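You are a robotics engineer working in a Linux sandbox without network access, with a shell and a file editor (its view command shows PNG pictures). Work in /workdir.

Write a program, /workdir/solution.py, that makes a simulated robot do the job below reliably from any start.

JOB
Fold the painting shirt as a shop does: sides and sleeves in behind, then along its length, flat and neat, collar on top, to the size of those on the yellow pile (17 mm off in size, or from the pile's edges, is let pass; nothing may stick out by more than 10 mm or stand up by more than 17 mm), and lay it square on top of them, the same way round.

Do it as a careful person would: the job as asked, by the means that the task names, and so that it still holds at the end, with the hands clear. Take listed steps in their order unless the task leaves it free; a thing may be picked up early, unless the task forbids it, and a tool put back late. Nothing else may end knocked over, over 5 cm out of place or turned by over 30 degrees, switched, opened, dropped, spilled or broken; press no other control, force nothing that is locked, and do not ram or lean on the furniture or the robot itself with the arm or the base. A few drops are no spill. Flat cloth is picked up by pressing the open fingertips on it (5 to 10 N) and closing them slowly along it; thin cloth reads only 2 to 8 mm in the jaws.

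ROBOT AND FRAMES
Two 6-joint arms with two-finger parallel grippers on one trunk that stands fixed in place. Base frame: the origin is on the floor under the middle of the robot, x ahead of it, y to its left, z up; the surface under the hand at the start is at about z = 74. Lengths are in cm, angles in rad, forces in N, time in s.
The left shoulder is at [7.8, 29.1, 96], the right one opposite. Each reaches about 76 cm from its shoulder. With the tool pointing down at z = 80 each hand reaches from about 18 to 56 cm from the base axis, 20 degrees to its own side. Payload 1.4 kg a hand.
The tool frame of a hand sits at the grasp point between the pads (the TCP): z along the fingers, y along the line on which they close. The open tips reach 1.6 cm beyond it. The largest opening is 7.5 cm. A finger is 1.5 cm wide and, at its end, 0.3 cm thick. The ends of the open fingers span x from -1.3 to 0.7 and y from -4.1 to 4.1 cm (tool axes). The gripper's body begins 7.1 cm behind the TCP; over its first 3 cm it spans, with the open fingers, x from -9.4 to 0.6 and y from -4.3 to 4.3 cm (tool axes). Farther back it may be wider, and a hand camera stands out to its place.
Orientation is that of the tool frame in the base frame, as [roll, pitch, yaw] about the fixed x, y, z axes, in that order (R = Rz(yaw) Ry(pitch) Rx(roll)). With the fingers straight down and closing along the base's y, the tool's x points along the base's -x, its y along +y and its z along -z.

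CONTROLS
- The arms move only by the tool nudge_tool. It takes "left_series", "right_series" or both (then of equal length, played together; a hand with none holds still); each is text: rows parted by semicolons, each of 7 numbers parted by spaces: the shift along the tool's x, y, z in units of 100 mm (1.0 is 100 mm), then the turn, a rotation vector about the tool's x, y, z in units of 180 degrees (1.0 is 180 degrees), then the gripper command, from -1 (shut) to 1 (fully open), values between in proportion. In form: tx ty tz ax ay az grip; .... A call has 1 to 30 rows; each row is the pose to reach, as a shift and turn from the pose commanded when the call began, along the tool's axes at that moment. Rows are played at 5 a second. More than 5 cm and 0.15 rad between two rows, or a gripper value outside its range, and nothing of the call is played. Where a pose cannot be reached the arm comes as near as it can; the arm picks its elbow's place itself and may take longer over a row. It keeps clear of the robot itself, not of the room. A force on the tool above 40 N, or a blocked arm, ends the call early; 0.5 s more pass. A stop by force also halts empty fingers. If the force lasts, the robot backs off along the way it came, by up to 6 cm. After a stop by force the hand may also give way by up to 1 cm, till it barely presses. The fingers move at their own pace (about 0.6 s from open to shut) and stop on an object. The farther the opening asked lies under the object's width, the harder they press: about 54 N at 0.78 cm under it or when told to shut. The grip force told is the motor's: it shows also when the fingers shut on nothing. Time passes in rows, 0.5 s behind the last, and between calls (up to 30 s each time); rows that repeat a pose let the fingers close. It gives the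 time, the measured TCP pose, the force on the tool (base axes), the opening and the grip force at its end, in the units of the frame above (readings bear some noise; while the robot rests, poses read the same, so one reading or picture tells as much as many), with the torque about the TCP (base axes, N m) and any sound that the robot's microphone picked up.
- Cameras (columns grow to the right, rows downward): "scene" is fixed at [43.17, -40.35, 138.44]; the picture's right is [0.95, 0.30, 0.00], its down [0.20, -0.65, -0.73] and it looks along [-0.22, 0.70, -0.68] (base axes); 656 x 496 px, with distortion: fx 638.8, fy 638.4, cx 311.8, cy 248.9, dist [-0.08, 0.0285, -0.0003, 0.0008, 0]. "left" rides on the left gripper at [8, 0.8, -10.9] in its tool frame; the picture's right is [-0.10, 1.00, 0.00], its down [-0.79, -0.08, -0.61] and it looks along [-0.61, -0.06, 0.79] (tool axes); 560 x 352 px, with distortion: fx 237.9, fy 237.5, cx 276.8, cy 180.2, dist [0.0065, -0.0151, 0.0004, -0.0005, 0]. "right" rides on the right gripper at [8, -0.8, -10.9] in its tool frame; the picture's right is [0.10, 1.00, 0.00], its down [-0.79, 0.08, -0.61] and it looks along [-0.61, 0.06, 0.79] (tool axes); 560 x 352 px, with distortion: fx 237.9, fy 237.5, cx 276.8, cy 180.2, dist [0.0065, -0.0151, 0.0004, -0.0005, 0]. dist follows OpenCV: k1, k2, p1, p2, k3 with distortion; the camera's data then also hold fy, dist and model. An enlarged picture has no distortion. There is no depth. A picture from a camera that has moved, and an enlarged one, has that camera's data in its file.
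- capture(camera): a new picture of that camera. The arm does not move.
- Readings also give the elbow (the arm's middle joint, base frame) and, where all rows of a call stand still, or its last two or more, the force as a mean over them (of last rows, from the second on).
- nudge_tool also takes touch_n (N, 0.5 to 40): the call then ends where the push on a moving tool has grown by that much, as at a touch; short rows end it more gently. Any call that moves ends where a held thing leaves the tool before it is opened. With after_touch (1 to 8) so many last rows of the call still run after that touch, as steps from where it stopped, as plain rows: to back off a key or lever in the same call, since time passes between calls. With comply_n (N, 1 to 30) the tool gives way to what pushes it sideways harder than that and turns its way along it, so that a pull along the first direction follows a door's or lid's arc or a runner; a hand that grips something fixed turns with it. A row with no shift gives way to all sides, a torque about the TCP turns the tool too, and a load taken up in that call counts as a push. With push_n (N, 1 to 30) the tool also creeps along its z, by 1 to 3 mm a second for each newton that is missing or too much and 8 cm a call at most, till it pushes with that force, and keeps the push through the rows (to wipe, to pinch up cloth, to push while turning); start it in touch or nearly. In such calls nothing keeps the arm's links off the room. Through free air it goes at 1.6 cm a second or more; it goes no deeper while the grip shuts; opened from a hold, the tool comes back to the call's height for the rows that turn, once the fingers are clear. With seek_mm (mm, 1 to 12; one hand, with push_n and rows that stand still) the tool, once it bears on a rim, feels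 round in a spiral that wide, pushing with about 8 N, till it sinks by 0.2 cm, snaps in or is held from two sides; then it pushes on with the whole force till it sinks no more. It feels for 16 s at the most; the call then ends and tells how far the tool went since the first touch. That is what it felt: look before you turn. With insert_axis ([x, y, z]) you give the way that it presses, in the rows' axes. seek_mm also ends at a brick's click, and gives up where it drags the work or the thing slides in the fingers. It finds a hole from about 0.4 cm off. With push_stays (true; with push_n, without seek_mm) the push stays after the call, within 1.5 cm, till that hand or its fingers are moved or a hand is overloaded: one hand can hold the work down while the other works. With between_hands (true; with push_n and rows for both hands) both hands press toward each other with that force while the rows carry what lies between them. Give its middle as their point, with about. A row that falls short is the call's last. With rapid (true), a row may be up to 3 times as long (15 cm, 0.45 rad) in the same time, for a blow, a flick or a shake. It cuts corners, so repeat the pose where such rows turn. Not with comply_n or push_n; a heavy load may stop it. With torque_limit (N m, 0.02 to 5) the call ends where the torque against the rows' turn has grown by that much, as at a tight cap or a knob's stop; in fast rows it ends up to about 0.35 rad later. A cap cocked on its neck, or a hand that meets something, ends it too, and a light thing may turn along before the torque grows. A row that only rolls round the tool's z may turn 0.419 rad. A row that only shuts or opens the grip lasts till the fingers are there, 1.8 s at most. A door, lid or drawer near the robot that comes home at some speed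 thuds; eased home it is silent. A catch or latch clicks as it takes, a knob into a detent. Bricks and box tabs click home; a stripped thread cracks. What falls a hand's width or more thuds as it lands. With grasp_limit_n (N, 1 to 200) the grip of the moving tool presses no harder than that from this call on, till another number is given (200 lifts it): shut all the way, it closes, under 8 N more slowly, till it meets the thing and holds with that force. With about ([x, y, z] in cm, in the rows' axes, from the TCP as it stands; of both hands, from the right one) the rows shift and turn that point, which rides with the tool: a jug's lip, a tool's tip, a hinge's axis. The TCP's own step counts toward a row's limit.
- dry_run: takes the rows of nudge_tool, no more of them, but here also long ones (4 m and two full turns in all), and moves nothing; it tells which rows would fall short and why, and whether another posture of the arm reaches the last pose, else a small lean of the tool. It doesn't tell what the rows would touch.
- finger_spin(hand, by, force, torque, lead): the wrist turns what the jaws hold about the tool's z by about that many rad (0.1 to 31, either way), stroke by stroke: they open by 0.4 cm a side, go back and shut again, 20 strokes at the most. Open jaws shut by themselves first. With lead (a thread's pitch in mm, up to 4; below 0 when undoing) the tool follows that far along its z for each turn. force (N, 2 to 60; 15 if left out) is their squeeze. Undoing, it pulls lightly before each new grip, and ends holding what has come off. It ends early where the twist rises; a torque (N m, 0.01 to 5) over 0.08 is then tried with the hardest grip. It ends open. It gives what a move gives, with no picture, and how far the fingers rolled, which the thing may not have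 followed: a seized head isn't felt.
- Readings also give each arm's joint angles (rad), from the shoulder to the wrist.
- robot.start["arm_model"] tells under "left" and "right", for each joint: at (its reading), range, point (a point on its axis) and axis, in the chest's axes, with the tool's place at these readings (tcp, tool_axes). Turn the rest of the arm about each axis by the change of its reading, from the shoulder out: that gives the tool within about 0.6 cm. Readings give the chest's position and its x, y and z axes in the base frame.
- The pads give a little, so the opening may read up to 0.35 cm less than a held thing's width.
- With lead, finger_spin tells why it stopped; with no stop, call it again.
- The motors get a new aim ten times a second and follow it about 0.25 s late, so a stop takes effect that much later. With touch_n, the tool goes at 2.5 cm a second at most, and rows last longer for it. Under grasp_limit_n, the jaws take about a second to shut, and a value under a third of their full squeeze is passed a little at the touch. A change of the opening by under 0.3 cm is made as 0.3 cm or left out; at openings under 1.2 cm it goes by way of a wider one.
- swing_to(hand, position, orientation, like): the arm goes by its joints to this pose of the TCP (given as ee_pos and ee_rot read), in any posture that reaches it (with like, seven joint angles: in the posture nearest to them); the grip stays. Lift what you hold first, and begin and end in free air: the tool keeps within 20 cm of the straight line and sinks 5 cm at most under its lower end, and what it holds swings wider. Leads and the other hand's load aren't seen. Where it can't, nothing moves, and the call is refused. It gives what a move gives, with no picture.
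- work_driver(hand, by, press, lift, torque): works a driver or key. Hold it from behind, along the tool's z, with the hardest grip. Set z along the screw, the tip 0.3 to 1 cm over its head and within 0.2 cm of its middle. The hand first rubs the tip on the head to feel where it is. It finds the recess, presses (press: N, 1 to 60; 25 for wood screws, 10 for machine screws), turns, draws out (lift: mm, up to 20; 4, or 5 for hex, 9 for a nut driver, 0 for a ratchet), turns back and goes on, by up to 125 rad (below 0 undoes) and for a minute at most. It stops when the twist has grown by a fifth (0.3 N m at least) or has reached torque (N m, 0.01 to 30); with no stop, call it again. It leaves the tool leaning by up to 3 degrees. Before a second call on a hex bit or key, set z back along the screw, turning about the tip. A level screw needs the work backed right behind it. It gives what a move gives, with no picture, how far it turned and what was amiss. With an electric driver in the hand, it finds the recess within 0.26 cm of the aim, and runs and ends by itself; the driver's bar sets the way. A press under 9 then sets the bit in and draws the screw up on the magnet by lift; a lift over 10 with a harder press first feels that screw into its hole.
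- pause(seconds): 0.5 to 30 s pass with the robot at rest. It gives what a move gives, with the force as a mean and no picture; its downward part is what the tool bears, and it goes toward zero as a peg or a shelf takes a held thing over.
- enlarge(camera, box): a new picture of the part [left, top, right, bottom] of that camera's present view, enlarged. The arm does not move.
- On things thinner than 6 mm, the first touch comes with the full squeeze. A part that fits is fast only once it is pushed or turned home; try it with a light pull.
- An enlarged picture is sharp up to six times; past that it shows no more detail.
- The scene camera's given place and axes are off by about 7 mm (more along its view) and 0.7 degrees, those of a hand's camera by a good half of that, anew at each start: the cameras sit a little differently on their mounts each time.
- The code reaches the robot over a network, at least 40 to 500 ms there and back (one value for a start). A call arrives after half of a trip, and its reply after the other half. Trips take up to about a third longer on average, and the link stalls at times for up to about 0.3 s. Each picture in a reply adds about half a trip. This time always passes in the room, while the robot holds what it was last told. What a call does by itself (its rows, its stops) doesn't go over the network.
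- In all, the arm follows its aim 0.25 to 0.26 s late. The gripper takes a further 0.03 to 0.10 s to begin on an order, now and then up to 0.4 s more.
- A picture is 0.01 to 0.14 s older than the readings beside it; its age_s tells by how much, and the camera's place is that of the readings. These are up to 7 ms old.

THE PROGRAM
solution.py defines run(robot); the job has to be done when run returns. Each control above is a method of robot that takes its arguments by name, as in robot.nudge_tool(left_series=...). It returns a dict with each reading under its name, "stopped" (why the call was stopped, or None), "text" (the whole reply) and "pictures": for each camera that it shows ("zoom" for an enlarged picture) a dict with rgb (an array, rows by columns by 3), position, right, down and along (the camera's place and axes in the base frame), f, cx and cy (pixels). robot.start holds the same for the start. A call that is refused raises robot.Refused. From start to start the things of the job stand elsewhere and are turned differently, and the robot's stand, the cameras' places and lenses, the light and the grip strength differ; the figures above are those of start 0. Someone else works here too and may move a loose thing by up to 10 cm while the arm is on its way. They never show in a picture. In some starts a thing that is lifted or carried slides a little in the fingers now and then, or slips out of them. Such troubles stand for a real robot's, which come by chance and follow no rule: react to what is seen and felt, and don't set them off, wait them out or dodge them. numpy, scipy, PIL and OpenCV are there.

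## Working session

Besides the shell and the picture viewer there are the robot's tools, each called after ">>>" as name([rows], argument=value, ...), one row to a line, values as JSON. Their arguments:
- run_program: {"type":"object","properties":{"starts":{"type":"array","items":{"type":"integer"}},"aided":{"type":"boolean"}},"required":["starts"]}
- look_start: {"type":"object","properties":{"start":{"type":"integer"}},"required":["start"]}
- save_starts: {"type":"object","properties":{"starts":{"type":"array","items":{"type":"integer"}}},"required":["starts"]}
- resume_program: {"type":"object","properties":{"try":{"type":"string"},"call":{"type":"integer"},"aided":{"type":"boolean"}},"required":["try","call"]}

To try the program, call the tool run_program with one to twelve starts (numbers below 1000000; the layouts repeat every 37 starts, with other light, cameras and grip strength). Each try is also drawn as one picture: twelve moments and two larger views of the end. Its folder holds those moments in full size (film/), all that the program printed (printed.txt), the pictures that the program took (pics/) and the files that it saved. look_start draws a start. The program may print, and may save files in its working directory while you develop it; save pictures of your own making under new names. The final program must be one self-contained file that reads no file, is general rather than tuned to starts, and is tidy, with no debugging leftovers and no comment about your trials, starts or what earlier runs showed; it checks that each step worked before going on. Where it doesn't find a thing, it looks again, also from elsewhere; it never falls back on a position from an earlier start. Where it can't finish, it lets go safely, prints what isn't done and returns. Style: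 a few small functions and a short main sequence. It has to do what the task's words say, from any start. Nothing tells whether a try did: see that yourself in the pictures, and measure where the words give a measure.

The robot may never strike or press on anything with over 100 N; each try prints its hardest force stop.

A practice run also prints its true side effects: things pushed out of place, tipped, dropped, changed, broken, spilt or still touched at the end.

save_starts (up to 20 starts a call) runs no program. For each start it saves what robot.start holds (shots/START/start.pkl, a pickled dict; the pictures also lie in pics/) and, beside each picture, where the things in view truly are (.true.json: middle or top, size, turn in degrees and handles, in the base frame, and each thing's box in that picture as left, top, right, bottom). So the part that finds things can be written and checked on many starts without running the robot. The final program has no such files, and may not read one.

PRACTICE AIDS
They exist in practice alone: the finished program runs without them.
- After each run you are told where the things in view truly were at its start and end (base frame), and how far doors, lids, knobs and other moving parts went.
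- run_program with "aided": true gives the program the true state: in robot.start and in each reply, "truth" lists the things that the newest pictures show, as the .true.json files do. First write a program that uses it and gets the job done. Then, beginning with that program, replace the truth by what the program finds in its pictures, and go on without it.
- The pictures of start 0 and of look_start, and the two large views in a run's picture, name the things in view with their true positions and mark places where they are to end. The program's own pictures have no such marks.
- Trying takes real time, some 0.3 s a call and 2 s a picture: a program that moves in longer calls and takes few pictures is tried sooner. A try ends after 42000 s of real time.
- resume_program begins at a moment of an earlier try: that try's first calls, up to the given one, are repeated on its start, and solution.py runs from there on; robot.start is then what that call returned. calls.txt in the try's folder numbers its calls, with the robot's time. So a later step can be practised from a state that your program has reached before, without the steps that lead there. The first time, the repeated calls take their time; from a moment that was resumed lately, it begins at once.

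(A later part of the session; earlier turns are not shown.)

```bash
cd /workdir && cat src/core.py
```

```text
"""Fold the painting shirt as a shop does and lay it on the yellow pile.

The shirt stays face up. Each side is lifted by its crease, so that it hangs down and ends behind.
The narrow shirt is then lifted by its middle and laid, doubled, on the pile. If both hands do not
reach the pile, it is slid nearer for this and back afterwards. Lengths are in cm.
"""
import re
from contextlib import contextmanager
from copy import copy
from itertools import product

import cv2
import numpy as np
from scipy import ndimage as ndi
from scipy.cluster.hierarchy import fclusterdata
from scipy.optimize import least_squares
from scipy.spatial.transform import Rotation

TABLE = 74.0
CLOTH = 74.25
UP = np.array([0.0, 0.0, 1.0])
TIP = np.array([0.2, 0.0, 1.6])     # between the fingertips, in tool axes
OPEN = 7.5
EMPTY = 0.1     # shut jaws that read less than this hold nothing
JOINTS = [0, 1, 3, 4, 5, 6]
STIFFNESS = np.array([260, 260, 200, 45, 28, 28]) * 100.0     # N cm per rad
DEGREE = np.radians(1)
# An arm's errors: joint offsets, its mount, its camera's mount, and each joint's share of its lag.
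USUAL_ERRORS = np.r_[np.zeros(10), -0.6 * DEGREE, np.zeros(7), [0.3] * 6]
ERROR_SPREAD = np.r_[DEGREE * np.array([0.5, 0.7, 0.6, 2.5, 1.5, 2]), 0.7, 0.4, 0.4,
                     DEGREE * np.array([0.4, 0.6, 0.1]), [0.3] * 3, [0.3 * DEGREE] * 3, [0.2] * 6]
PARKED = np.array([-0.3, -0.1, 1.9, 1.1, 1.57, 0.0])
# Half outline of the spread shirt: (from the hem, from the centre line).
HALF = np.array([(0, 16.65), (26.4, 16.65), (24.8, 20.7), (33.9, 26.1), (41, 14.5),
                 (44.2, 6.4), (45.2, 5.4), (44, 3.5), (43.5, 0)])
OUTLINE = np.r_[HALF, (HALF[:-1] * [1, -1])[::-1]]
EYES = np.array([32.7, 0.0])
# Outline of a folded shirt of the pile, from its middle, and the heights at which such outlines lie.
HALF_FOLDED = np.array([(-11, 2), (-10.6, 7.6), (-9.8, 8.4), (-3, 8.9), (8.1, 9.05), (9.2, 7.9),
                        (9.8, 6), (11, 4.9), (10, 3), (9.7, 0)])
FOLDED = np.r_[HALF_FOLDED, (HALF_FOLDED[:-1] * [1, -1])[::-1]]
PILE_HALF = np.array([11.4, 9.4])
FOLDED_EYES = np.array([-0.45, 0.25])
# Where the hands' cameras look at the spread shirt from: (back, outward, up, wrist roll).
OUTLOOKS = ((15, 14, 40, -1.4), (6, 8, 36, -1.7), (20, 6, 30, -0.4), (22, -4, 34, 0.7), (14, -18, 30, -0.6),
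            (10, 0, 26, 0.9), (2, 4, 34, 1.7), (18, 14, 44, 1.4), (10, 18, 27, 1.7))
LAYERS = (75.2, 77.3, 79.6)
PILE_SEARCH = np.array([(38, -40, TABLE), (52, -25, TABLE), (40, 35, TABLE)])
# The side creases, from the centre line at the hem and at the shoulder; the cross crease, from the hem.
FIRST_CREASE, SECOND_CREASE, CROSS_CREASE = (8.3, 8.4), (7.5, 8.0), 22.0
# Where the folded shirt is pressed flat, from its middle.
PAT_SPOTS = ((5, 4.8), (5, -4.8), (0, -4.8), (0, 4.8), (-5, 4.8), (-5, -4.8), (-9.7, -4.8), (-9.7, 4.8),
             (-7.5, 5.3), (-2.5, 5.5), (2.5, 5.5), (7, 5.5), (6, 0), (1, 0),
             (7, -5.5), (2.5, -5.5), (-2.5, -5.5), (-7.5, -5.3), (-8, -2.8), (-8, 3.6), (-4, 3.4),
             (-1, -3), (-3, -3.3), (-5, -3.6), (-7, -3.9), (-9, -3.9))
TOLERANCE = 1.7


class Failed(Exception):
    """A step could not be done."""


# ---------------------------------------------------------------- geometry

def turn(vector):
    return cv2.Rodrigues(np.asarray(vector, float))[0]


def turn_vector(matrix):
    return Rotation.from_matrix(matrix).as_rotvec()


def unit(vector):
    return vector / np.linalg.norm(vector, axis=-1, keepdims=True)


def heading(angle):
    return np.array([np.cos(angle), np.sin(angle), 0.0])


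class Frame:
    """A place on the table: u points toward the collar, v to the left of it."""

    def __init__(self, x, y, angle):
        self.origin = np.array([x, y, TABLE])
        self.angle = angle
        self.u, self.v = heading(angle), heading(angle + np.pi / 2)

    def at(self, a, b, height=0.0):
        return self.origin + a * self.u + b * self.v + height * UP

    def local(self, points):
        return (points - self.origin) @ np.array([self.u, self.v]).T

    def moved(self, a, b, angle=0.0):
        return Frame(*self.at(a, b)[:2], self.angle + angle)

    def way_to(self, other):
        return np.r_[self.local(other.origin), other.angle - self.angle]

    def values(self):
        return [*self.origin[:2], self.angle]


def outside(points, polygon):
    """Signed distance of each point from a clockwise polygon; outside is positive."""
    sides = np.roll(polygon, -1, 0) - polygon
    rel = points[:, None] - polygon
    share = np.clip((rel * sides).sum(2) / (sides * sides).sum(1), 0, 1)
    gap = rel - share[..., None] * sides
    length = np.linalg.norm(gap, axis=2)
    i, k = np.arange(len(points)), length.argmin(1)
    return length[i, k] * np.sign(gap[i, k, 1] * sides[k, 0] - gap[i, k, 0] * sides[k, 1])


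def minimise(miss, seed, low, high):
    """Least squares within bounds; miss takes a stack of trial values."""
    def slope(x):
        values = miss(x + 1e-6 * np.eye(len(x) + 1, len(x)))
        return (values[:-1] - values[-1]).T / 1e-6
    return least_squares(lambda x: miss(x[None])[0], np.clip(seed, low + 1e-3, high - 1e-3), slope,
                         (low, high), max_nfev=40, ftol=1e-3, xtol=1e-5).x


# -------------------------------------------------------------------- arms

class Arm:
    """Kinematics of one arm, with the errors of its joints, its mount and its camera's mount."""

    def __init__(self, name, start):
        model = start["arm_model"][name]
        self.name, self.side = name, 1 if name == "left" else -1
        chest = np.array(start["chest position"])
        self.zero = np.array(model["at"])[JOINTS]
        self.low, self.high = np.array(model["range"])[JOINTS].T
        self.points = np.array(model["point"])[JOINTS] + chest
        self.axes = np.array([unit(a) for a in np.array(model["axis"])[JOINTS]])
        self.tool = Rotation.from_matrix(np.array(model["tool_axes"]).T).as_matrix()
        self.tip = np.array(model["tcp"]) + chest + self.tool @ TIP
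        self.errors = USUAL_ERRORS
        self.read(start)
        self.aim, self.opening = self.joints, OPEN
        tip, axes = self.forward(self.joints)
        eye, view = given_pose(start["pictures"][name])
        self.eye, self.view = axes.T @ (eye - tip), axes.T @ view

    def read(self, reply):
        self.joints = np.array(reply[self.name + "_joint angles"])[JOINTS]
        self.force = np.array(reply[self.name + "_ft_force"])
        self.width = reply[self.name + "_grip_width"]

    def chain(self, joints, errors):
        """Fingertips, tool axes and a point on each joint, for one posture or a stack of them."""
        angles = (joints + errors[:6] - self.zero)[..., None, None]
        cross = np.cross(np.eye(3), self.axes[:, None])
        spins = np.eye(3) + np.sin(angles) * cross + (1 - np.cos(angles)) * (cross @ cross)
        rot, points = turn(errors[9:12]), [self.points[0] + errors[6:9] + 0 * angles[..., 0, 0, :]]
        for i, link in enumerate(np.diff(np.r_[self.points, [self.tip]], axis=0)):
            rot = rot @ spins[..., i, :, :]
            points.append(points[-1] + rot @ link)
        return points[-1], rot @ self.tool, np.stack(points, axis=-2)

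    def forward(self, joints):
        """The fingertips and the tool's axes, as the robot reads them."""
        return self.chain(joints, 0 * self.errors)[:2]

    def true(self, joints):
        """The fingertips and the tool's axes, as they truly are."""
        return self.chain(joints, self.errors)[:2]

    def pose(self):
        return self.true(self.joints + self.errors[18:] * (self.aim - self.joints))

    def rows_between(self, first, second):
        (p, a), (q, b) = self.forward(first), self.forward(second)
        return 1 + int(max(np.linalg.norm(q - p) / 4.5, np.linalg.norm(turn_vector(a.T @ b)) / 0.14))

    def camera(self, joints, errors):
        tip, axes = self.chain(joints, errors)[:2]
        return tip + axes @ (self.eye + errors[12:15]), axes @ turn(errors[15:18]) @ self.view

    def solve(self, tip, axes, seed):
        """The joint readings that truly give this pose, as nearly as the arm can."""
        def miss(joints):
            at, rot = self.true(joints)
            return np.c_[at - tip, 6 * (rot - axes).reshape(-1, 9), 60 * np.maximum(0.42 - joints[:, 2], 0)]
        return minimise(miss, seed, self.low + 0.005, self.high - 0.005)

    def shifted(self, joints, shift):
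        tip, axes = self.true(joints)
        return self.solve(tip + shift, axes, joints)

    def pressing(self, joints, force):
        """The aim that makes the soft joints press straight down with this force."""
        levers = (self.forward(joints + 1e-6 * np.eye(6))[0] - self.forward(joints)[0])[:, 2] / 1e-6
        return np.clip(joints - force * levers / STIFFNESS, self.low + 0.005, self.high - 0.005)

    def solve_view(self, eye, target, roll):
        """Joint readings that put the camera near eye, with target above the fingers."""
        def miss(joints):
            at, view = self.camera(joints, self.errors)
            sight = view @ unit(np.array([0, -0.36, 1.0]))
            return np.c_[at - eye, 100 * (sight - unit(target - at)), 4 * (joints[:, 5] - roll)]
        return minimise(miss, [0.3, 0.3, 1.4, 1.2, 1.5, roll], self.low + 0.06, self.high - 0.06)

    def solve_top_view(self, target, bearing, height):
        """Joint readings that put the camera over target, the fingers pointing along bearing."""
        def miss(joints):
            at, view = self.camera(joints, self.errors)
            sight = view @ unit(np.array([0, -0.28, 1.0]))
            return np.c_[(at - target - height * UP) * [0.5, 0.5, 1], 100 * (sight - unit(target - at)),
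                         40 * view[..., 0] @ heading(bearing), 60 * np.maximum(0.5 - joints[:, 2], 0)]
        away = target - self.points[0]
        seed = [-self.side * np.arctan2(away[1], away[0]), 0.3, 1.2, 0.6, 1.57, 0]
        return minimise(miss, seed, self.low + 0.06, self.high - 0.06)


def hand_axes(yaw, lean=0.0, tilt=0.0):
    """Fingers down, the camera looking along yaw; leant that way, then tilted to its left."""
    return turn(UP * yaw) @ turn([tilt, 0, 0]) @ turn([0, -lean, 0]) @ np.diag([-1.0, 1.0, -1.0])


def nearly_reached(why):
    """Whether a move ended early only because a row fell a little short."""
    short = np.array(re.findall(r"short by ([\d.]+) cm and ([\d.]+) rad", why), float)
    return len(short) > 0 and (short <= (0.6, 0.1)).all()


class Rig:
    """Both arms, moved by the true poses of their fingertips."""

    def __init__(self, robot):
        self.robot = robot
        self.left, self.right = self.arms = [Arm(name, robot.start) for name in ("left", "right")]
        self.pile = self.scene = None
        self.trunk_room = 3.0

    def take(self, reply, moved):
        """Note the readings; gives why the move ended early, if it did."""
        for arm in self.arms:
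            arm.read(reply)
        self.t = reply["t"]  #DEBUG
        why = reply["stopped"] or "; ".join(re.findall("out of reach.*", reply["text"]))
        if why:
            print("STOP", why[:40], why[40:][-110:], [(a.width, a.force.tolist()) for a in moved])  #DEBUG
            for arm in moved:
                arm.aim = arm.joints
        return why

    def swing(self, arm, joints):
        tip, axes = arm.forward(joints)
        reply = self.robot.swing_to(
            hand=arm.name, position=(tip - axes @ TIP).tolist(),
            orientation=Rotation.from_matrix(axes).as_euler("xyz").tolist(),
            like=np.insert(joints, 2, 0.0).tolist())
        arm.aim = joints
        if self.take(reply, [arm]):
            raise Failed("the %s arm was stopped on its way" % arm.name)

    def series(self, arm, rows):
        tip0, axes0 = arm.forward(arm.aim)
        text = []
        for *joints, opening in rows:
            tip, axes = arm.forward(joints)
            shift = axes0.T @ (tip - axes @ TIP - tip0) + TIP
            row = [*shift / 10, *turn_vector(axes0.T @ axes) / np.pi, 2 * opening / OPEN - 1]
            text.append(" ".join("%.5f" % value for value in row))
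        return "; ".join(text)

    def play(self, rows, false_alarms=5):
        """Play {arm: [(joints, opening), ...]}, adding rows where a step is too long."""
        full = {arm: [np.r_[arm.aim, arm.opening]] for arm in rows}
        for step in zip(*rows.values()):
            count = max(arm.rows_between(full[arm][-1][:6], row[0]) for arm, row in zip(rows, step))
            for arm, row in zip(rows, step):
                full[arm].extend(np.linspace(full[arm][-1], np.r_[row], count + 1)[1:])
        for first in range(1, max(map(len, full.values())), 30):
            part = {arm: full[arm][first:first + 30] for arm in rows}
            reply = self.robot.nudge_tool(**{arm.name + "_series": self.series(arm, part[arm]) for arm in rows})
            for arm in rows:
                arm.aim, arm.opening = part[arm][-1][:6], part[arm][-1][6]
            why = self.take(reply, rows)
            if not why:
                continue
            still_held = "left the tool" in why and min(arm.width for arm in rows) > EMPTY
            if not false_alarms or not (still_held or nearly_reached(why)):
                raise Failed("a move ended early: " + why)
            row = first + int(re.search(r"row (\d+)|$", why)[1] or len(part[arm])) - 1
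            if nearly_reached(why):
                for arm in rows:
                    arm.aim, arm.opening = full[arm][row][:6], full[arm][row][6]
                row += 1
            return self.play({arm: [(rest[:6], rest[6]) for rest in full[arm][row:]] for arm in rows}, false_alarms - 1)


# ------------------------------------------------------------------ vision

def given_pose(picture):
    axes = np.array([picture["right"], picture["down"], picture["along"]]).T
    return np.array(picture["position"], float), Rotation.from_matrix(axes).as_matrix()


def rays(picture, pixels):
    if not len(pixels):
        return np.zeros((0, 3))
    lens = np.array([[picture["f"], 0, picture["cx"]],
                     [0, picture.get("fy", picture["f"]), picture["cy"]], [0, 0, 1]])
    flat = cv2.undistortPoints(np.asarray(pixels, float).reshape(-1, 1, 2), lens,
                               np.array(picture.get("dist", np.zeros(5)), float))[:, 0]
    return np.c_[flat, np.ones(len(flat))]


def on_plane(sights, camera, height):
    eye, view = camera
    world = sights @ view.T
    return eye + world * ((height - eye[2]) / np.minimum(world[:, 2], -1e-3))[:, None]


def balanced(picture):
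    """The picture without its colour cast: red is judged on the cloth, blue on the table."""
    red, green, blue = cv2.split(cv2.blur(picture["rgb"], (3, 3))[::3, ::3] + 1.0)
    on_cloth = (red / green)[(red > 1.7 * blue) & (green > 1.4 * blue) & (red > 100)] / 1.27
    on_table = (blue / green)[(red < 0.9 * green) & (green > 60)] / 1.035
    cast = [np.median(np.r_[ratios, np.ones(50)]) for ratios in (on_cloth, [], on_table)]
    return np.minimum(picture["rgb"] / np.float32(cast), 255)


def channels(picture):
    return cv2.split(cv2.GaussianBlur(balanced(picture), (0, 0), 0.8))


def colours(picture):
    """Masks of the yellow cloth and of the table, and how yellow each pixel is."""
    red, green, blue = channels(picture)
    warmth = (red - blue) / (red + blue + 10)
    cloth = ndi.binary_dilation((warmth > 0.2) & (green > 1.3 * blue), iterations=2) & (warmth > 0.1)
    table = (red < 0.85 * green) & (red < 0.85 * blue) & (green > 35)
    return ndi.binary_opening(cloth, iterations=2), table, red - blue


def edge_sights(picture):
    """Lines of sight to where yellow cloth borders on the table."""
    cloth, table, yellow = colours(picture)
    row, col = np.nonzero(cloth & ~ndi.binary_erosion(cloth, border_value=1))
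    slope = np.gradient(cv2.GaussianBlur(cloth.astype(np.float32), (0, 0), 2))
    out = -np.array([slope[0][row, col], slope[1][row, col]])
    out /= np.linalg.norm(out, axis=0) + 1e-9
    at = np.array([row, col], float)
    keep = np.all([ndi.map_coordinates(table, at + d * out, order=0) for d in (4, 6)], axis=0)
    at, out = at[:, keep], out[:, keep]
    across = at[..., None] + out[..., None] * np.arange(-3, 3.1, 0.5)
    level = ndi.map_coordinates(yellow, across, order=1, mode="nearest")
    level = np.clip((level - level[:, -1:]) / (level[:, :1] - level[:, -1:] + 1e-6), 0, 1)
    return rays(picture, (at + (level.sum(1) / 2 - 3.25) * out)[::-1].T)


def eye_sights(picture):
    """Lines of sight to what is white within yellow cloth: the eyes of the printed owl."""
    rgb = balanced(picture)
    red, green, blue = cv2.split(rgb)
    inside = ndi.binary_erosion(ndi.binary_fill_holes(colours(picture)[0]), iterations=4)
    around = cv2.medianBlur(rgb.astype(np.uint8), 41)
    row, col = np.nonzero(inside & (blue > 0.62 * red) & (green > around[..., 1]) & (blue > 1.6 * around[..., 2]))
    return rays(picture, np.c_[col, row])


def fingertip_sights(pictures):
    """Lines of sight to the two open fingertips: what stays dark in all of a hand's pictures."""
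    light = cv2.GaussianBlur(np.mean([p["rgb"][..., 1] for p in pictures], axis=0), (0, 0), 0.7)
    cx, cy, f = (pictures[0][key] for key in ("cx", "cy", "f"))
    tips = []
    for side in (-1, 1):
        left, top = int(cx + side * 0.27 * f) - 35, int(cy - 0.13 * f) - 35
        window = light[top:top + 80, left:left + 70]
        labels = ndi.label(window < (np.median(window[:10]) + np.percentile(window, 5)) / 2)[0]
        row, col = np.nonzero(labels == np.bincount(labels[-1])[1:].argmax() + 1)
        tips.append((left + col[row <= row.min() + 2].mean(), top + row.min() - 0.5))
    return rays(pictures[0], tips)


class View:
    """A picture from a hand's camera, with the arm's posture."""

    def __init__(self, rig, arm):
        self.picture = rig.robot.capture(camera=arm.name)["pictures"][arm.name]
        self.arm, self.joints, self.lag = arm, arm.joints, arm.aim - arm.joints
        self.edges, self.eyes = edge_sights(self.picture), eye_sights(self.picture)

    def camera(self, errors=None):
        errors = self.arm.errors if errors is None else errors
        return self.arm.camera(self.joints + errors[18:] * self.lag, errors)


def scene(rig):
    return rig.robot.capture(camera="scene")["pictures"]["scene"]


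def disturbed(rig):
    """Whether the fixed camera shows bare table where cloth lay at the last look."""
    picture = scene(rig)
    red, green, _ = channels(picture)
    table, tint = colours(picture)[1], (green - red) / (green + red + 1)
    table &= tint > 0.7 * np.median(tint[table])     # the dark hands take on a little of the table's tint
    bared = ndi.binary_erosion(colours(rig.scene)[0] & table, iterations=2).sum()
    print('changed', bared)  #DEBUG
    return bared > 300


def thin(items, count):
    return items[::max(1, len(items) // count)]


def edge_points(views, height):
    return np.concatenate([on_plane(view.edges[::2], view.camera(), height) for view in views])


def eye_points(views, height, near, within=5):
    """The points of the owl's eyes, if they show near this place."""
    points = np.concatenate([on_plane(view.eyes, view.camera(), height) for view in views])
    points = points[np.linalg.norm((points - near)[:, :2], axis=1) < within]
    return points if len(points) > 30 else None


def robust_fit(terms, guess, spread, scales):
    """Gauss-Newton over terms (indices, function), held to guess by spread; outliers fade out."""
    x = np.array(guess, float)
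    for scale in scales:
        normal, pull = np.eye(len(x)), (guess - x) / spread
        for index, function in terms:
            miss = function(x[index])
            slope = np.array([function(x[index] + nudge) - miss
                              for nudge in np.diag(spread[index] * 1e-5)]) / 1e-5
            weighted = slope / (1 + (miss / scale) ** 2) / scale ** 2
            normal[np.ix_(index, index)] += weighted @ slope.T
            pull[index] -= weighted @ miss
        x += spread * np.linalg.solve(normal, pull)
    return x
```

```bash
cd /workdir && cat src/plan.py
```

```text
# ---------------------------------------------------------------- planning

# Balls that cover the hand (place in tool axes, radius) and the arm (link, along, above, radius).
HAND = np.array([(9, 0, -13.8, 1.9), (4, 0, -13.5, 1), (-1.5, 5, -8.8, 1.5), (-1.5, -5, -8.8, 1.5),
                 (-8.4, 3.5, -8.4, 2.1), (-8.4, -3.5, -8.4, 2.1), (-4.5, 0, -11, 3.5), (-4.6, 0, -18, 3.7)])
LINKS = np.array([(1, 11, 0, 3.7), (1, 16, 0, 3.7), (1, 21.5, 0.8, 5.2), (2, 1.5, 3.5, 7.5), (2, 11, 3, 3.8),
                  (2, 16, 2.5, 3.8), (2, 22, 0.8, 4.7), (3, 0.7, -0.3, 5.1), (3, 7.4, 3.1, 3.7), (3, 9.9, 2.3, 3.8)])
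RADII = np.r_[HAND[:, 3], LINKS[:, 3]]


def balls(arm, joints, true=False):
    tip, axes, points = arm.chain(np.atleast_2d(joints), true * arm.errors)
    link = LINKS[:, 0].astype(int)
    along = unit(np.diff(points, axis=1))
    above = np.cross(along, unit(np.cross(UP, along[:, :1])))
    return np.concatenate([tip[:, None] + HAND[:, :3] @ axes.swapaxes(1, 2),
                           points[:, link] + along[:, link] * LINKS[:, 1:2] + above[:, link] * LINKS[:, 2:3]], 1)


def box_gaps(centres, low, high):
    return np.linalg.norm(centres - np.clip(centres, low, high), axis=-1) - RADII


def arm_gaps(first, second):
    return (np.linalg.norm(first[:, :, None] - second[:, None], axis=3) - RADII).min(2) - RADII


def intrusion(rig, postures):
    """How much too near each ball is to the table, the wall, the pile, the trunk or the other arm."""
    read = [balls(arm, joints) for arm, joints in postures.items()]
    gaps = []
    for (arm, joints), centres in zip(postures.items(), read):
        true = balls(arm, joints, True)
        gaps += [true[..., 2] - RADII - TABLE - 1.2, 48 - true[..., 1] - RADII]
        if rig.pile:
            on_pile = np.concatenate([rig.pile.local(true), true[..., 2:]], axis=2)
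            gaps += [box_gaps(on_pile, [-12, -10, 0], [12, 10, 78.2]) - 1.2]
        gaps += [box_gaps(points, [-20, -49, 0], [15, 49, 85.3]) - room
                 for points, room in ((true, 2.3), (centres, rig.trunk_room))]
        gaps += [box_gaps(centres, [6, y, 0], [6, y, 97])[:, :count] - radius
                 for y, count, radius in ((30 * arm.side, len(HAND), 7), (-30 * arm.side, None, 9.5))]
    if len(read) == 2:
        apart = arm_gaps(*read)
        gaps += [apart - 2.2, 0.025 * (apart.min(1, keepdims=True) - 8)]
    return np.maximum(-np.concatenate(gaps, axis=1), 0)


def reach(rig, goals, seeds, level=False):
    """Joints that bring each hand's fingertips to its goal (tip, axes), leaning as they must."""
    def miss(stack):
        postures = dict(zip(goals, np.split(stack, len(goals), axis=1)))
        terms = [8 * intrusion(rig, postures)]
        for arm, joints in postures.items():
            (tip, axes), (at, rot) = goals[arm], arm.true(joints)
            terms += [4 * (at - tip), (rot - axes)[..., 1] * ([6, 6, 80] if level else 3),
                      1.5 * (rot - axes)[..., 2], 60 * np.maximum(0.5 - joints[:, 2:3], 0)]
        return np.concatenate(terms + [0.15 * (stack - seed)], axis=1)
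    seed = np.concatenate([seeds[arm] for arm in goals])
    low, high = np.concatenate([(arm.low + 0.04, arm.high - 0.04) for arm in goals], axis=1)
    best = minimise(miss, seed, low, high)
    return dict(zip(goals, np.split(best, len(goals)))), np.linalg.norm(miss(best[None])[0, :-len(seed)])


def first_guess(arm, tip, yaw):
    away = tip - arm.points[0]
    bearing = np.arctan2(away[1], away[0])
    roll = (yaw - bearing + np.pi) % (2 * np.pi) - np.pi
    return np.array([-arm.side * bearing, 0.8, 1.5, 0.7, 1.57, arm.side * roll])


def between(keys, counts):
    """The first key, then the rows from each key to the next, counts of them each time."""
    return np.concatenate([keys[:1]] + [np.linspace(a, b, n + 1)[1:] for a, b, n in zip(keys, keys[1:], counts)])


def line(middle, yaw, tilt=0.0, taut=0.0, leans=(0.0, 0.0)):
    """A row of a plan: a line that the hands hold, pulled taut at each end, with their extra leans."""
    return np.array([*middle, yaw, tilt, taut, *leans])


def line_goals(grips, row, aside=0.0):
    """Poses of the hands that hold the line at {arm: (offset from its middle, lean, roll)}."""
    middle, (yaw, tilt, taut), extra = row[:3], row[3:6], dict(left=row[6], right=row[7])
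    return {arm: (middle + (offset + np.sign(offset) * taut) * heading(yaw) + [0, aside * arm.side, 0],
                  hand_axes(yaw, lean + extra[arm.name], tilt) @ turn(UP * roll))
            for arm, (offset, lean, roll) in grips.items()}


def first_postures(rig, grips, row):
    """Postures for the first row, found by bringing the hands in from their own sides."""
    postures = {arm: first_guess(arm, tip, row[3] + grips[arm][2])
                for arm, (tip, _) in line_goals(grips, row, 16).items()}
    for aside in (16, 8, 3, 0):
        postures, miss = reach(rig, line_goals(grips, row, aside), postures, level=aside < 5)
    return postures, miss


def trace(rig, grips, rows, first, level):
    """Postures and misses along the rows; a row that came out badly is solved again from the next one."""
    steps = [first]
    for row in rows[1:]:
        steps.append(reach(rig, line_goals(grips, row), steps[-1][0], level))
    for i in range(len(rows) - 2, 0, -1):
        if steps[i][1] > steps[i + 1][1] + 0.5:
            again = reach(rig, line_goals(grips, rows[i]), steps[i + 1][0], level)
            steps[i] = min(steps[i], again, key=lambda step: step[1])
    return [postures for postures, _ in steps], np.array([miss for _, miss in steps])


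def either_way(grips):
    """These grips {arm: (offset, lean)} with each hand either way round."""
    return [{arm: (*grips[arm], roll) for arm, roll in zip(grips, rolls)}
            for rolls in product((0, np.pi), repeat=len(grips))]


def holds(rig, row, choices):
    """(grips, postures, miss) for each choice of grips, the easiest first."""
    return sorted(((grips, *first_postures(rig, grips, row)) for grips in choices), key=lambda hold: hold[2])


def plan(rig, rows, choices, level=False):
    """The best path of postures along rows, among the choices of hold."""
    starts = holds(rig, rows[0], choices)
    paths = [trace(rig, grips, rows, first, level) for grips, *first in starts if first[1] < starts[0][2] + 1]
    path, misses = min(paths, key=lambda found: found[1][0] + found[1].max() + found[1].mean())
    print('plan', len(paths), misses[0].round(1), misses.max().round(1), misses.argmax(), misses[-1].round(1), 'gap', len(path[0]) > 1 and np.min([arm_gaps(*[balls(a, q) for a, q in p.items()]).min() for p in path]).round(1))  #DEBUG
    if misses.max() > 8:
        raise Failed("the hands do not reach")
    return path


def shifted(postures, shift):
    return {arm: arm.shifted(joints, shift) for arm, joints in postures.items()}


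def follow(rig, path, opening=0.0):
    """Move along path; where one arm comes after the other, in steps too short to catch it up."""
    steps = [{arm: arm.aim for arm in path[0]}]
    for postures in path:
        last, count = steps[-1], 1
        if len(postures) == 2:
            ends = [balls(arm, [last[arm], postures[arm]]) for arm in postures]
            gaps = arm_gaps(ends[0][[0, 1, 0, 1]], ends[1][[0, 1, 1, 0]]).min(1)
            count = int(np.clip(1 + 3.5 * (gaps[:2].min() - gaps.min()) / max(gaps[:2].min() - 1, 1), 1, 5))
        steps += [{arm: last[arm] + (postures[arm] - last[arm]) * (i + 1) / count for arm in last}
                  for i in range(count)]
    rig.play({arm: [(postures[arm], opening) for postures in steps[1:]] for arm in path[0]})


def travel(rig, arm, joints):
    """Swing to a posture, unless the way there comes too near something."""
    near = intrusion(rig, {arm: np.linspace(arm.aim, joints, 14)}).max(1)
    if near.max() > near[0] + 0.6:
        print('travel via', arm.name, arm.aim.round(2), joints.round(2))  #DEBUG
        return False
    try:
        rig.swing(arm, joints)
    except rig.robot.Refused:
        print('refused', arm.name, joints.round(2))  #DEBUG
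        return False
    return True


def park(rig):
    for arm in rig.arms + rig.arms[:1]:
        if abs(arm.aim - PARKED).max() > 0.05:
            travel(rig, arm, PARKED)


def set_opening(rig, arms, opening):
    if any(arm.opening != opening for arm in arms):
        follow(rig, [{arm: arm.aim for arm in arms}], opening)


def approach(rig, poses, seeds, opening):
    """Bring the hands above these poses, each from its own side, the nearer one first."""
    set_opening(rig, poses, opening)
    for aside in (5, 10, 16):
        goals = {arm: (tip + [0, aside * arm.side, 9], axes) for arm, (tip, axes) in poses.items()}
        above = reach(rig, goals, seeds)[0]
        if all(travel(rig, arm, above[arm]) for arm in sorted(poses, key=lambda arm: poses[arm][0][0])):
            return
    raise Failed("the hands found no way to the shirt")


def press(rig, touch, force, free, opening):
    """Press the open fingertips down from the postures in which they touch, until they bear this force."""
    push, rows = dict.fromkeys(touch, force), [touch]
    for _ in range(4):
        follow(rig, rows + [{arm: arm.pressing(touch[arm], push[arm]) for arm in touch}], opening)
        print('press', *['%s %.2f %.1f %.1f' % (a.name, push[a], a.pose()[0][2] - TABLE, a.force[2] - free[a]) for a in touch])  #DEBUG
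        short = {arm: force - (arm.force[2] - free[arm]) for arm in touch}
        if max(short.values()) < 2.5:
            break
        push, rows = {arm: push[arm] + max(short[arm], 0) for arm in touch}, []


def rehearse(rig, path):
    """Ask the robot whether this path keeps clear of its trunk; if not, later plans leave more room."""
    rows = {arm.name + "_series": rig.series(arm, [np.r_[postures[arm], 0] for postures in path[:30]])
            for arm in path[0]}
    if "robot's body" in rig.robot.dry_run(**rows)["text"]:
        rig.trunk_room += 1
        raise Failed("the hands would meet the trunk")


def pinch(rig, path, opening, force, thickness):
    """Where path begins, press the open fingertips on the cloth and close them, until they hold this much."""
    postures = path[0]
    poses = {arm: arm.true(joints) for arm, joints in postures.items()}
    approach(rig, poses, postures, opening)
    follow(rig, [shifted(postures, height * UP) for height in (4, 2.5)], opening)
    rehearse(rig, path)
    if disturbed(rig):
        raise Failed("something was moved")
    free = {arm: arm.force[2] for arm in postures}
    touch = {arm: arm.shifted(postures[arm], (poses[arm][0] - arm.pose()[0]) * [0.7, 0.7, 0] + 0.35 * UP)
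             for arm in postures}
    widths = np.r_[np.arange(opening, 0, -0.7)[1:], 0]
    for harder in (0, 2, 4):
        print('above', *['%s %s' % (a.name, (a.pose()[0] - poses[a][0]).round(2)) for a in postures])  #DEBUG
        press(rig, touch, force + harder, free, opening)
        print('down', *['%s %s' % (a.name, (a.pose()[0] - poses[a][0]).round(2)) for a in postures])  #DEBUG
        if opening > 7 and not harder: keep(rig, [View(rig, a) for a in rig.arms], poses[rig.left][0], 'G')  #DEBUG
        try:
            rig.play({arm: [(arm.shifted(arm.aim, UP * 0.03 * (i % 2)), width) for i, width in enumerate(widths, 1)]
                      for arm in touch})
        except Failed:
            continue
        print('shut', rig.t, *['%s %.2f %s' % (a.name, a.width, (a.pose()[0] - poses[a][0]).round(1)) for a in postures])  #DEBUG
        touch = {arm: joints for arm, joints in touch.items() if arm.width < thickness}
        if not touch:
            break
    check_hold(rig)


def check_hold(rig):
    if min(arm.width for arm in rig.arms) < EMPTY:
        raise Failed("a hand holds no cloth")


def withdraw(rig):
    """Open the hands where they are, lift them clear and park them."""
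    arms = [arm for arm in rig.arms if abs(arm.aim - PARKED).max() > 0.05]
    for lift in (0, 5, 7) if arms else ():
        aims = {arm: arm.aim for arm in arms}
        goals = {arm: (arm.true(arm.aim)[0] + lift * UP, arm.true(arm.aim)[1]) for arm in arms}
        try:
            follow(rig, [reach(rig, goals, aims)[0] if lift else aims], max(3, *(arm.opening for arm in arms)))
        except (Failed, rig.robot.Refused):
            continue
    park(rig)


def release(rig, path, opening):
    try:
        follow(rig, path, opening)
    except Failed:
        withdraw(rig)


def attempt(rig, step, *arguments):
    """Do a step and park the hands; if it fails, let go first. Tells whether it went through."""
    try:
        step(rig, *arguments)
    except (Failed, rig.robot.Refused) as error:
        print("Drawing back:", error)
        withdraw(rig)
        return False
    park(rig)
    return True
```

```bash
cd /workdir && cat src/job.py src/main.py
```

```text
# ----------------------------------------------------------------- folding

def crease_line(place, side, crease):
    """The line that lies so far from the shirt's middle at its hem and at its shoulder."""
    return place.moved(21.3, side * np.mean(crease), side * (crease[1] - crease[0]) / 42)


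def side_holds(rig):
    return [grips for a in (16.5, -16.5) for grips in either_way({rig.left: (a, 0), rig.right: (-a, 0)})]


def first_side(rig, shirt):
    """The side away from the pile, unless the other one is much easier to reach, now or afterwards."""
    def effort(side):
        crease = crease_line(shirt.place, side, FIRST_CREASE)
        miss = holds(rig, line(crease.origin, crease.angle), side_holds(rig))[0][2]
        aside = abs(work_place(shirt.place, side).at(21.5, 0)[1] - 8)
        return miss + 0.2 * aside + 1.5 * (side * rig.pile.origin[1] > 0)
    return min((1, -1), key=effort)


def work_place(place, side):
    """Where the first fold lays the shirt down, so that both hands reach it well afterwards."""
    middle, angle = place.at(21.5, 0), np.clip(place.angle, 0.17, 0.26)
    x = max(middle[0] - 4, min(middle[0], 43))
    goal = Frame(x, 9 - 2 * side + 0.8 * (x - 43), angle).moved(-21.5, 0)
    drag = min(side * (goal.at(a, 0) - place.at(a, 0))[1] for a in (0, 43))
    return Frame(goal.origin[0], goal.origin[1] + side * max(0, -drag), angle)


@contextmanager
def or_lay_back(rig, path):
    """If something fails while the cloth hangs from the hands, lower it back along this path."""
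    try:
        yield
    except Failed:
        away = [sum(np.linalg.norm(postures[arm] - arm.joints) for arm in postures) for postures in path]
        follow(rig, path[max(np.argmin(away), 1):0:-1])
        raise


def carry(rig, path):
    with or_lay_back(rig, path):
        follow(rig, path[1:])
        print('held', [(a.width, (a.pose()[0] - a.true(a.aim)[0]).round(1).tolist()) for a in rig.arms])  #DEBUG
        check_hold(rig)


def tuck_side(rig, start, end, side, drag):
    """Lift the shirt by a crease, so that the side hangs down, and lay it over that side."""
    stages = ((start, 2, 5, 0), (start, 11, 16, 0), (end, 16, 18, 0), (end, 15.5, 14.5, 0), (end, 4, 3.3, 0.14),
              (end, -drag, 1.2, 0.2), (end, -drag - 2, 4, 0.2), (end, -drag - 2, 10, 0.1))
    keys = [line(start.origin, start.angle)]
    keys += [line(place.at(0, -side * inward, height), place.angle, -side * tilt, taut=1)
             for place, inward, height, tilt in stages]
    counts = [2, 4, 2 + int(np.linalg.norm((keys[3] - keys[2])[:3]) / 4), 1, 6, 3, 2, 2]
    path = plan(rig, between(keys, counts), side_holds(rig))
    pinch(rig, path, opening=4, force=8, thickness=0.24)
    carry(rig, path[:-4])
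    release(rig, path[-5:], 2.5)


def fold_side(rig, shirt, side, crease):
    """Fold one side in behind; gives the shirt as it is seen to lie afterwards."""
    for _ in range(3):
        goal, drag = (shirt.place, 2.4) if shirt.folds else (work_place(shirt.place, side), 3.7)
        start, end = (crease_line(place, side, crease) for place in (shirt.place, goal))
        if attempt(rig, tuck_side, start, end, side, drag):
            return measure_shirt(rig, Shirt(goal.moved(0, side * 4.5), {**shirt.folds, side: np.array(crease)}))
        shirt = measure_shirt(rig, shirt)
        find_pile(rig, shirt)
    raise Failed("a side could not be folded in")


def cross_grips(rig, shirt):
    """How the hands hold the narrow shirt: the closer together, the less its shoulders spread."""
    shoulders = sum(fold[1] for fold in shirt.folds.values())
    half = np.clip(3.85 - 0.3 * (shoulders - 15.6), 3.4, 4.1) - 0.25 * cramped(rig.pile)
    half = V.get('cg', half)  #DEBUG
    return {rig.left: (-half, 0.82, 0), rig.right: (half, -0.52, 0)}


def across(place, a, height, *hold):
    return line(place.at(a, 0, height), place.angle - np.pi / 2, *hold)


def hanging(shirt):
    """The hold that keeps the hanging sides from swinging out: the hands lean away from each other."""
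    first = next(iter(shirt.folds))
    return 0.5, (0.2 + 0.04 * first, -0.03)


def cramped(pile):
    """From 0 to 1: how little room the hands have between the pile and the trunk."""
    return np.clip((35.5 - pile.origin[0]) / 6, 0, 1)


def laying_keys(pile, shirt):
    """From high over the pile's collar down to its near edge, and away."""
    low = np.array([-2.7, 9.7, 0.4]) + cramped(pile) * np.array([0, 1, -0.2])
    end = np.array([-8.7, 6.2, 0.4]) + cramped(pile) * np.array([1.1, 2.5, -0.4])
    return ([across(pile, *key, *hanging(shirt)) for key in ((10, 27.5, 0.55), (9.4, 25, 0.55), low)] +
            [across(pile, *key, 0.9, (-0.1, 0.1)) for key in (end, end + [-0.7, 3, -0.1], (-7, 14.2, end[2]))])


def lift_doubled(rig, shirt):
    """Lift the narrow shirt by its middle, until it hangs double, and bring it over the pile."""
    left, right = shirt.folds[1], shirt.folds[-1]
    crease = shirt.place.moved(CROSS_CREASE, (left - right).mean() / 2, np.diff(left - right)[0] / 86)
    keys = [across(crease, 0, 0), across(crease, 0.8, 4, 0, 0.5), across(crease, 6, 22, 0.44, *hanging(shirt)),
            across(crease, 6, 27.5, 0.55, *hanging(shirt)), laying_keys(rig.pile, shirt)[0]]
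    path = plan(rig, between(keys, [2, 5, 2, 10]), [cross_grips(rig, shirt)])
    pinch(rig, path, opening=7.3, force=10, thickness=0.45)
    carry(rig, path)
    return path


def owl_on_pile(rig, height, within):
    """Where on the pile the right hand's camera sees the owl's eyes, if it does."""
    view = View(rig, rig.right)
    keep(rig, [view], rig.pile.origin, 'L')  #DEBUG
    eyes = eye_points([view], height, rig.pile.origin, within)
    print('owl', eyes is not None and np.r_[rig.pile.local(eyes).mean(0), rig.pile.local(eyes)[:, 1].std()].round(1))  #DEBUG
    return None if eyes is None else rig.pile.local(eyes)


def pile_was_moved(rig):
    """With the shirt hanging over it: whether the pile has left its place, which is then corrected."""
    eyes = owl_on_pile(rig, LAYERS[1] + 0.5, 14)
    if eyes is None or np.linalg.norm(eyes.mean(0) - FOLDED_EYES) < 3:
        return False
    rig.pile = rig.pile.moved(*eyes.mean(0) - FOLDED_EYES)
    return True


def lies_well(rig):
    """Whether the owl on the shirt, which is still held, lies spread out in the middle of the pile."""
    eyes = owl_on_pile(rig, LAYERS[2] + 0.6, 8)
    return eyes is not None and eyes[:, 1].std() > 1.2 and all(abs(eyes.mean(0) + [0, 0.3]) < [2.8, 1.7])


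def laying_path(rig, shirt):
    """The way down onto the pile and the way off it."""
    skew = 0.015 + 0.01 * next(iter(shirt.folds))     # the shoulder that was folded first spreads more
    offset = np.array([0.7, 0.15]) + cramped(rig.pile) * np.array([-0.7, 0.35])
    rows = between(laying_keys(rig.pile.moved(*offset, -skew), shirt), [3, 6, 3, 2, 2])
    path = plan(rig, rows, [cross_grips(rig, shirt)])
    return path[:-4], path[-5:]


def drape(rig, shirt):
    """Fold the shirt along its length and lay it on the pile; if it comes to lie badly, lay it anew."""
    down, away = laying_path(rig, shirt)
    lifted = lift_doubled(rig, shirt)
    for last in (False, False, True):
        if pile_was_moved(rig):
            with or_lay_back(rig, lifted):
                down, away = laying_path(rig, shirt)
        follow(rig, down)
        if last or lies_well(rig):
            break
        follow(rig, down[-2::-1])
    release(rig, away, 3)


def fold_onto_pile(rig, shirt):
    for _ in range(3):
        for _ in range(2):
            slide_pile(rig, shirt, within_reach(rig, shirt))
        TAG[0] = 'N'; save(rig, shirt=(shirt.place.values(), shirt.folds)); TAG[0] = 'L'  #DEBUG
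        if attempt(rig, drape, shirt):
            return
        shirt = measure_shirt(rig, shirt)
        find_pile(rig, shirt)
    raise Failed("the shirt could not be laid on the pile")


def pat(rig):
    """Press the folded shirt flat with the open fingertips, spot by spot."""
    arm = nearer_arm(rig, rig.pile.origin)
    spots = [line(rig.pile.at(a, b, 5), rig.pile.angle) for a, b in PAT_SPOTS]
    path = plan(rig, spots, either_way({arm: (0, 0)}), level=True)
    approach(rig, {arm: arm.true(path[0][arm])}, path[0], 5)
    rows = []
    for touch in path:
        above, near, down = shifted(touch, 5.5 * UP), shifted(touch, 1.5 * UP), {arm: arm.pressing(touch[arm], 5)}
        rows += [above, above, near, touch, down, down, near, above, above]
    follow(rig, rows + [shifted(path[-1], 11 * UP)], 5)


def pile_outline(rig, views):
    """The edge points that hang together with the pile; the floor beyond the table looks yellow too."""
    points = rig.pile.local(edge_points(views, LAYERS[2]))
    points = points[(abs(points) < PILE_HALF + 4).all(1)]
    on_pile = outside(points, FOLDED) < 1
    if on_pile.sum() < 50:
        raise Failed("the pile's edges do not show")
    groups = fclusterdata(points, 1, "distance")
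    return points[np.isin(groups, groups[on_pile])]


def inspect(rig):
    """Look whether the shirt lies face up on the pile and keeps to its edges."""
    views = look_down(rig, [nearer_arm(rig, rig.pile.origin)], rig.pile.at(0, 0, 5), (0.7, -0.7))
    if eye_points(views, LAYERS[2] + 0.6, rig.pile.origin, 4) is None:
        raise Failed("the shirt does not lie face up in the middle of the pile")
    low, high = np.percentile(pile_outline(rig, views), (0.5, 99.5), axis=0)
    print("The pile with the shirt on it measures %.1f by %.1f cm." % tuple(high - low))
    if np.max([-low - PILE_HALF, high - PILE_HALF, high - low - 2 * PILE_HALF]) > TOLERANCE:
        raise Failed("the shirt reaches too far over the pile's edges")


# ---------------------------------------------------------------- the pile

def within_reach(rig, shirt):
    """Among the places to which the pile can be slid sideways, a near one that both hands reach well."""
    def effort(place):
        trial, keys = copy(rig), laying_keys(place, shirt)
        trial.pile = place
        high, low = (first_postures(trial, cross_grips(rig, shirt), keys[i])[1] for i in (0, 3))
        way = np.linalg.norm(place.origin - rig.pile.origin)
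        return 2 * high + low + 0.4 * cramped(place) + 0.03 * way + 0.4 * (way > 0)

    inward = -np.sign(rig.pile.origin[1])
    arcs = [(inward * way, way * curve * DEGREE) for way in np.arange(4, abs(rig.pile.origin[1]) - 20, 3)
            for curve in np.linspace(-2.2, 2.2, 9)]
    places = [rig.pile.moved(-way * np.sin(swing / 2), way * np.cos(swing / 2), swing) for way, swing in arcs]
    places = [place for place in places if abs(place.origin[1]) < 36 and abs(place.angle - 0.15) < 0.3]
    return min([rig.pile] + places, key=effort)


def push_pile(rig, goal):
    """Push the pile's lowest shirt to goal with the open fingers, along an arc."""
    now, arm = rig.pile, nearer_arm(rig, rig.pile.origin)
    way = goal.origin - now.origin
    length = np.linalg.norm(way)
    swing = np.clip(goal.angle - now.angle, -2.7 * DEGREE * length, 2.7 * DEGREE * length)
    face = min(range(4), key=lambda face: way @ heading(now.angle + swing / 2 + face * np.pi / 2))
    edge = PILE_HALF[face % 2] + 0.4

    def row(share, gap, height):
        middle = now.origin + share * way + share * (1 - share) * swing / 2 * np.cross(way, UP)
        place = Frame(*middle[:2], now.angle + share * swing + face * np.pi / 2)
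        return line(place.at(edge + gap, 0, height), place.angle)

    rows = [row(0, 3.5, 9), row(0, 3.5, 5), row(0, 3.5, 1.6), row(0, 2, 1.3), row(0, 1, 1.3),
            *[row(share, 0, 0.9) for share in np.linspace(0, 1, 2 + int(length / 1.2))],
            row(1, 0, 0.9), row(1, 3, 1), row(1, 4, 6), row(1, 4, 14)]
    rig.pile = None
    try:
        path = plan(rig, rows, [{arm: (0, -0.25, 0)}], level=True)
        approach(rig, {arm: arm.true(path[0][arm])}, path[0], OPEN)
        follow(rig, path[:2], OPEN)
        if disturbed(rig):
            raise Failed("something was moved")
        sag = 0
        for first in range(2, len(path), 3):
            on_table = arm.force[2] > 6
            sag = max(sag + (0.5 if on_table else -0.2), arm.true(arm.aim)[0][2] - arm.pose()[0][2])
            follow(rig, [shifted(postures, sag * UP) for postures in path[first:first + 3]], OPEN)
            print('pz %.1f %.0f' % (arm.pose()[0][2] - TABLE, arm.force[2]))  #DEBUG
    finally:
        rig.pile = goal


def slide_pile(rig, shirt, goal):
    """Unless the pile is near goal, push it there and look where it has got to."""
    if np.linalg.norm(goal.origin - rig.pile.origin) > 2.9:
        print('push to', fmt(goal.values()))  #DEBUG
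        attempt(rig, push_pile, goal)
        find_pile(rig, shirt)


def put_pile_back(rig, shirt, home):
    for _ in range(3):
        slide_pile(rig, shirt, home)
    if np.linalg.norm(home.origin - rig.pile.origin) > 4.5:
        raise Failed("the pile is not back in its place")


# ----------------------------------------------------------------- the job

@contextmanager
def safely(rig, job):
    try:
        yield
    except (Failed, rig.robot.Refused) as error:
        print("Not done: %s; %s." % (job, error))
        withdraw(rig)


def run(robot):
    rig, home = Rig(robot), None
    with safely(rig, "folding the shirt onto the pile"):
        shirt = Shirt(find_shirt(rig), {})
        find_pile(rig, shirt)
        side = first_side(rig, shirt)
        TAG[0] = 'A'  #DEBUG
        shirt = fold_side(rig, shirt, side, FIRST_CREASE)
        report_shirt(shirt.place); TAG[0] = 'B'  #DEBUG
        shirt = fold_side(rig, shirt, -side, SECOND_CREASE)
        report_shirt(shirt.place); TAG[0] = 'N'  #DEBUG
        find_pile(rig, shirt)
        home = rig.pile
        fold_onto_pile(rig, shirt)
        shirt = None
        check(rig, 'C')  #DEBUG
        attempt(rig, pat)
        TAG[0] = 'E'  #DEBUG
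        inspect(rig)
    extra(rig); TAG[0] = 'D'  #DEBUG
    if home:
        with safely(rig, "putting the pile back"):
            put_pile_back(rig, shirt, home)
```

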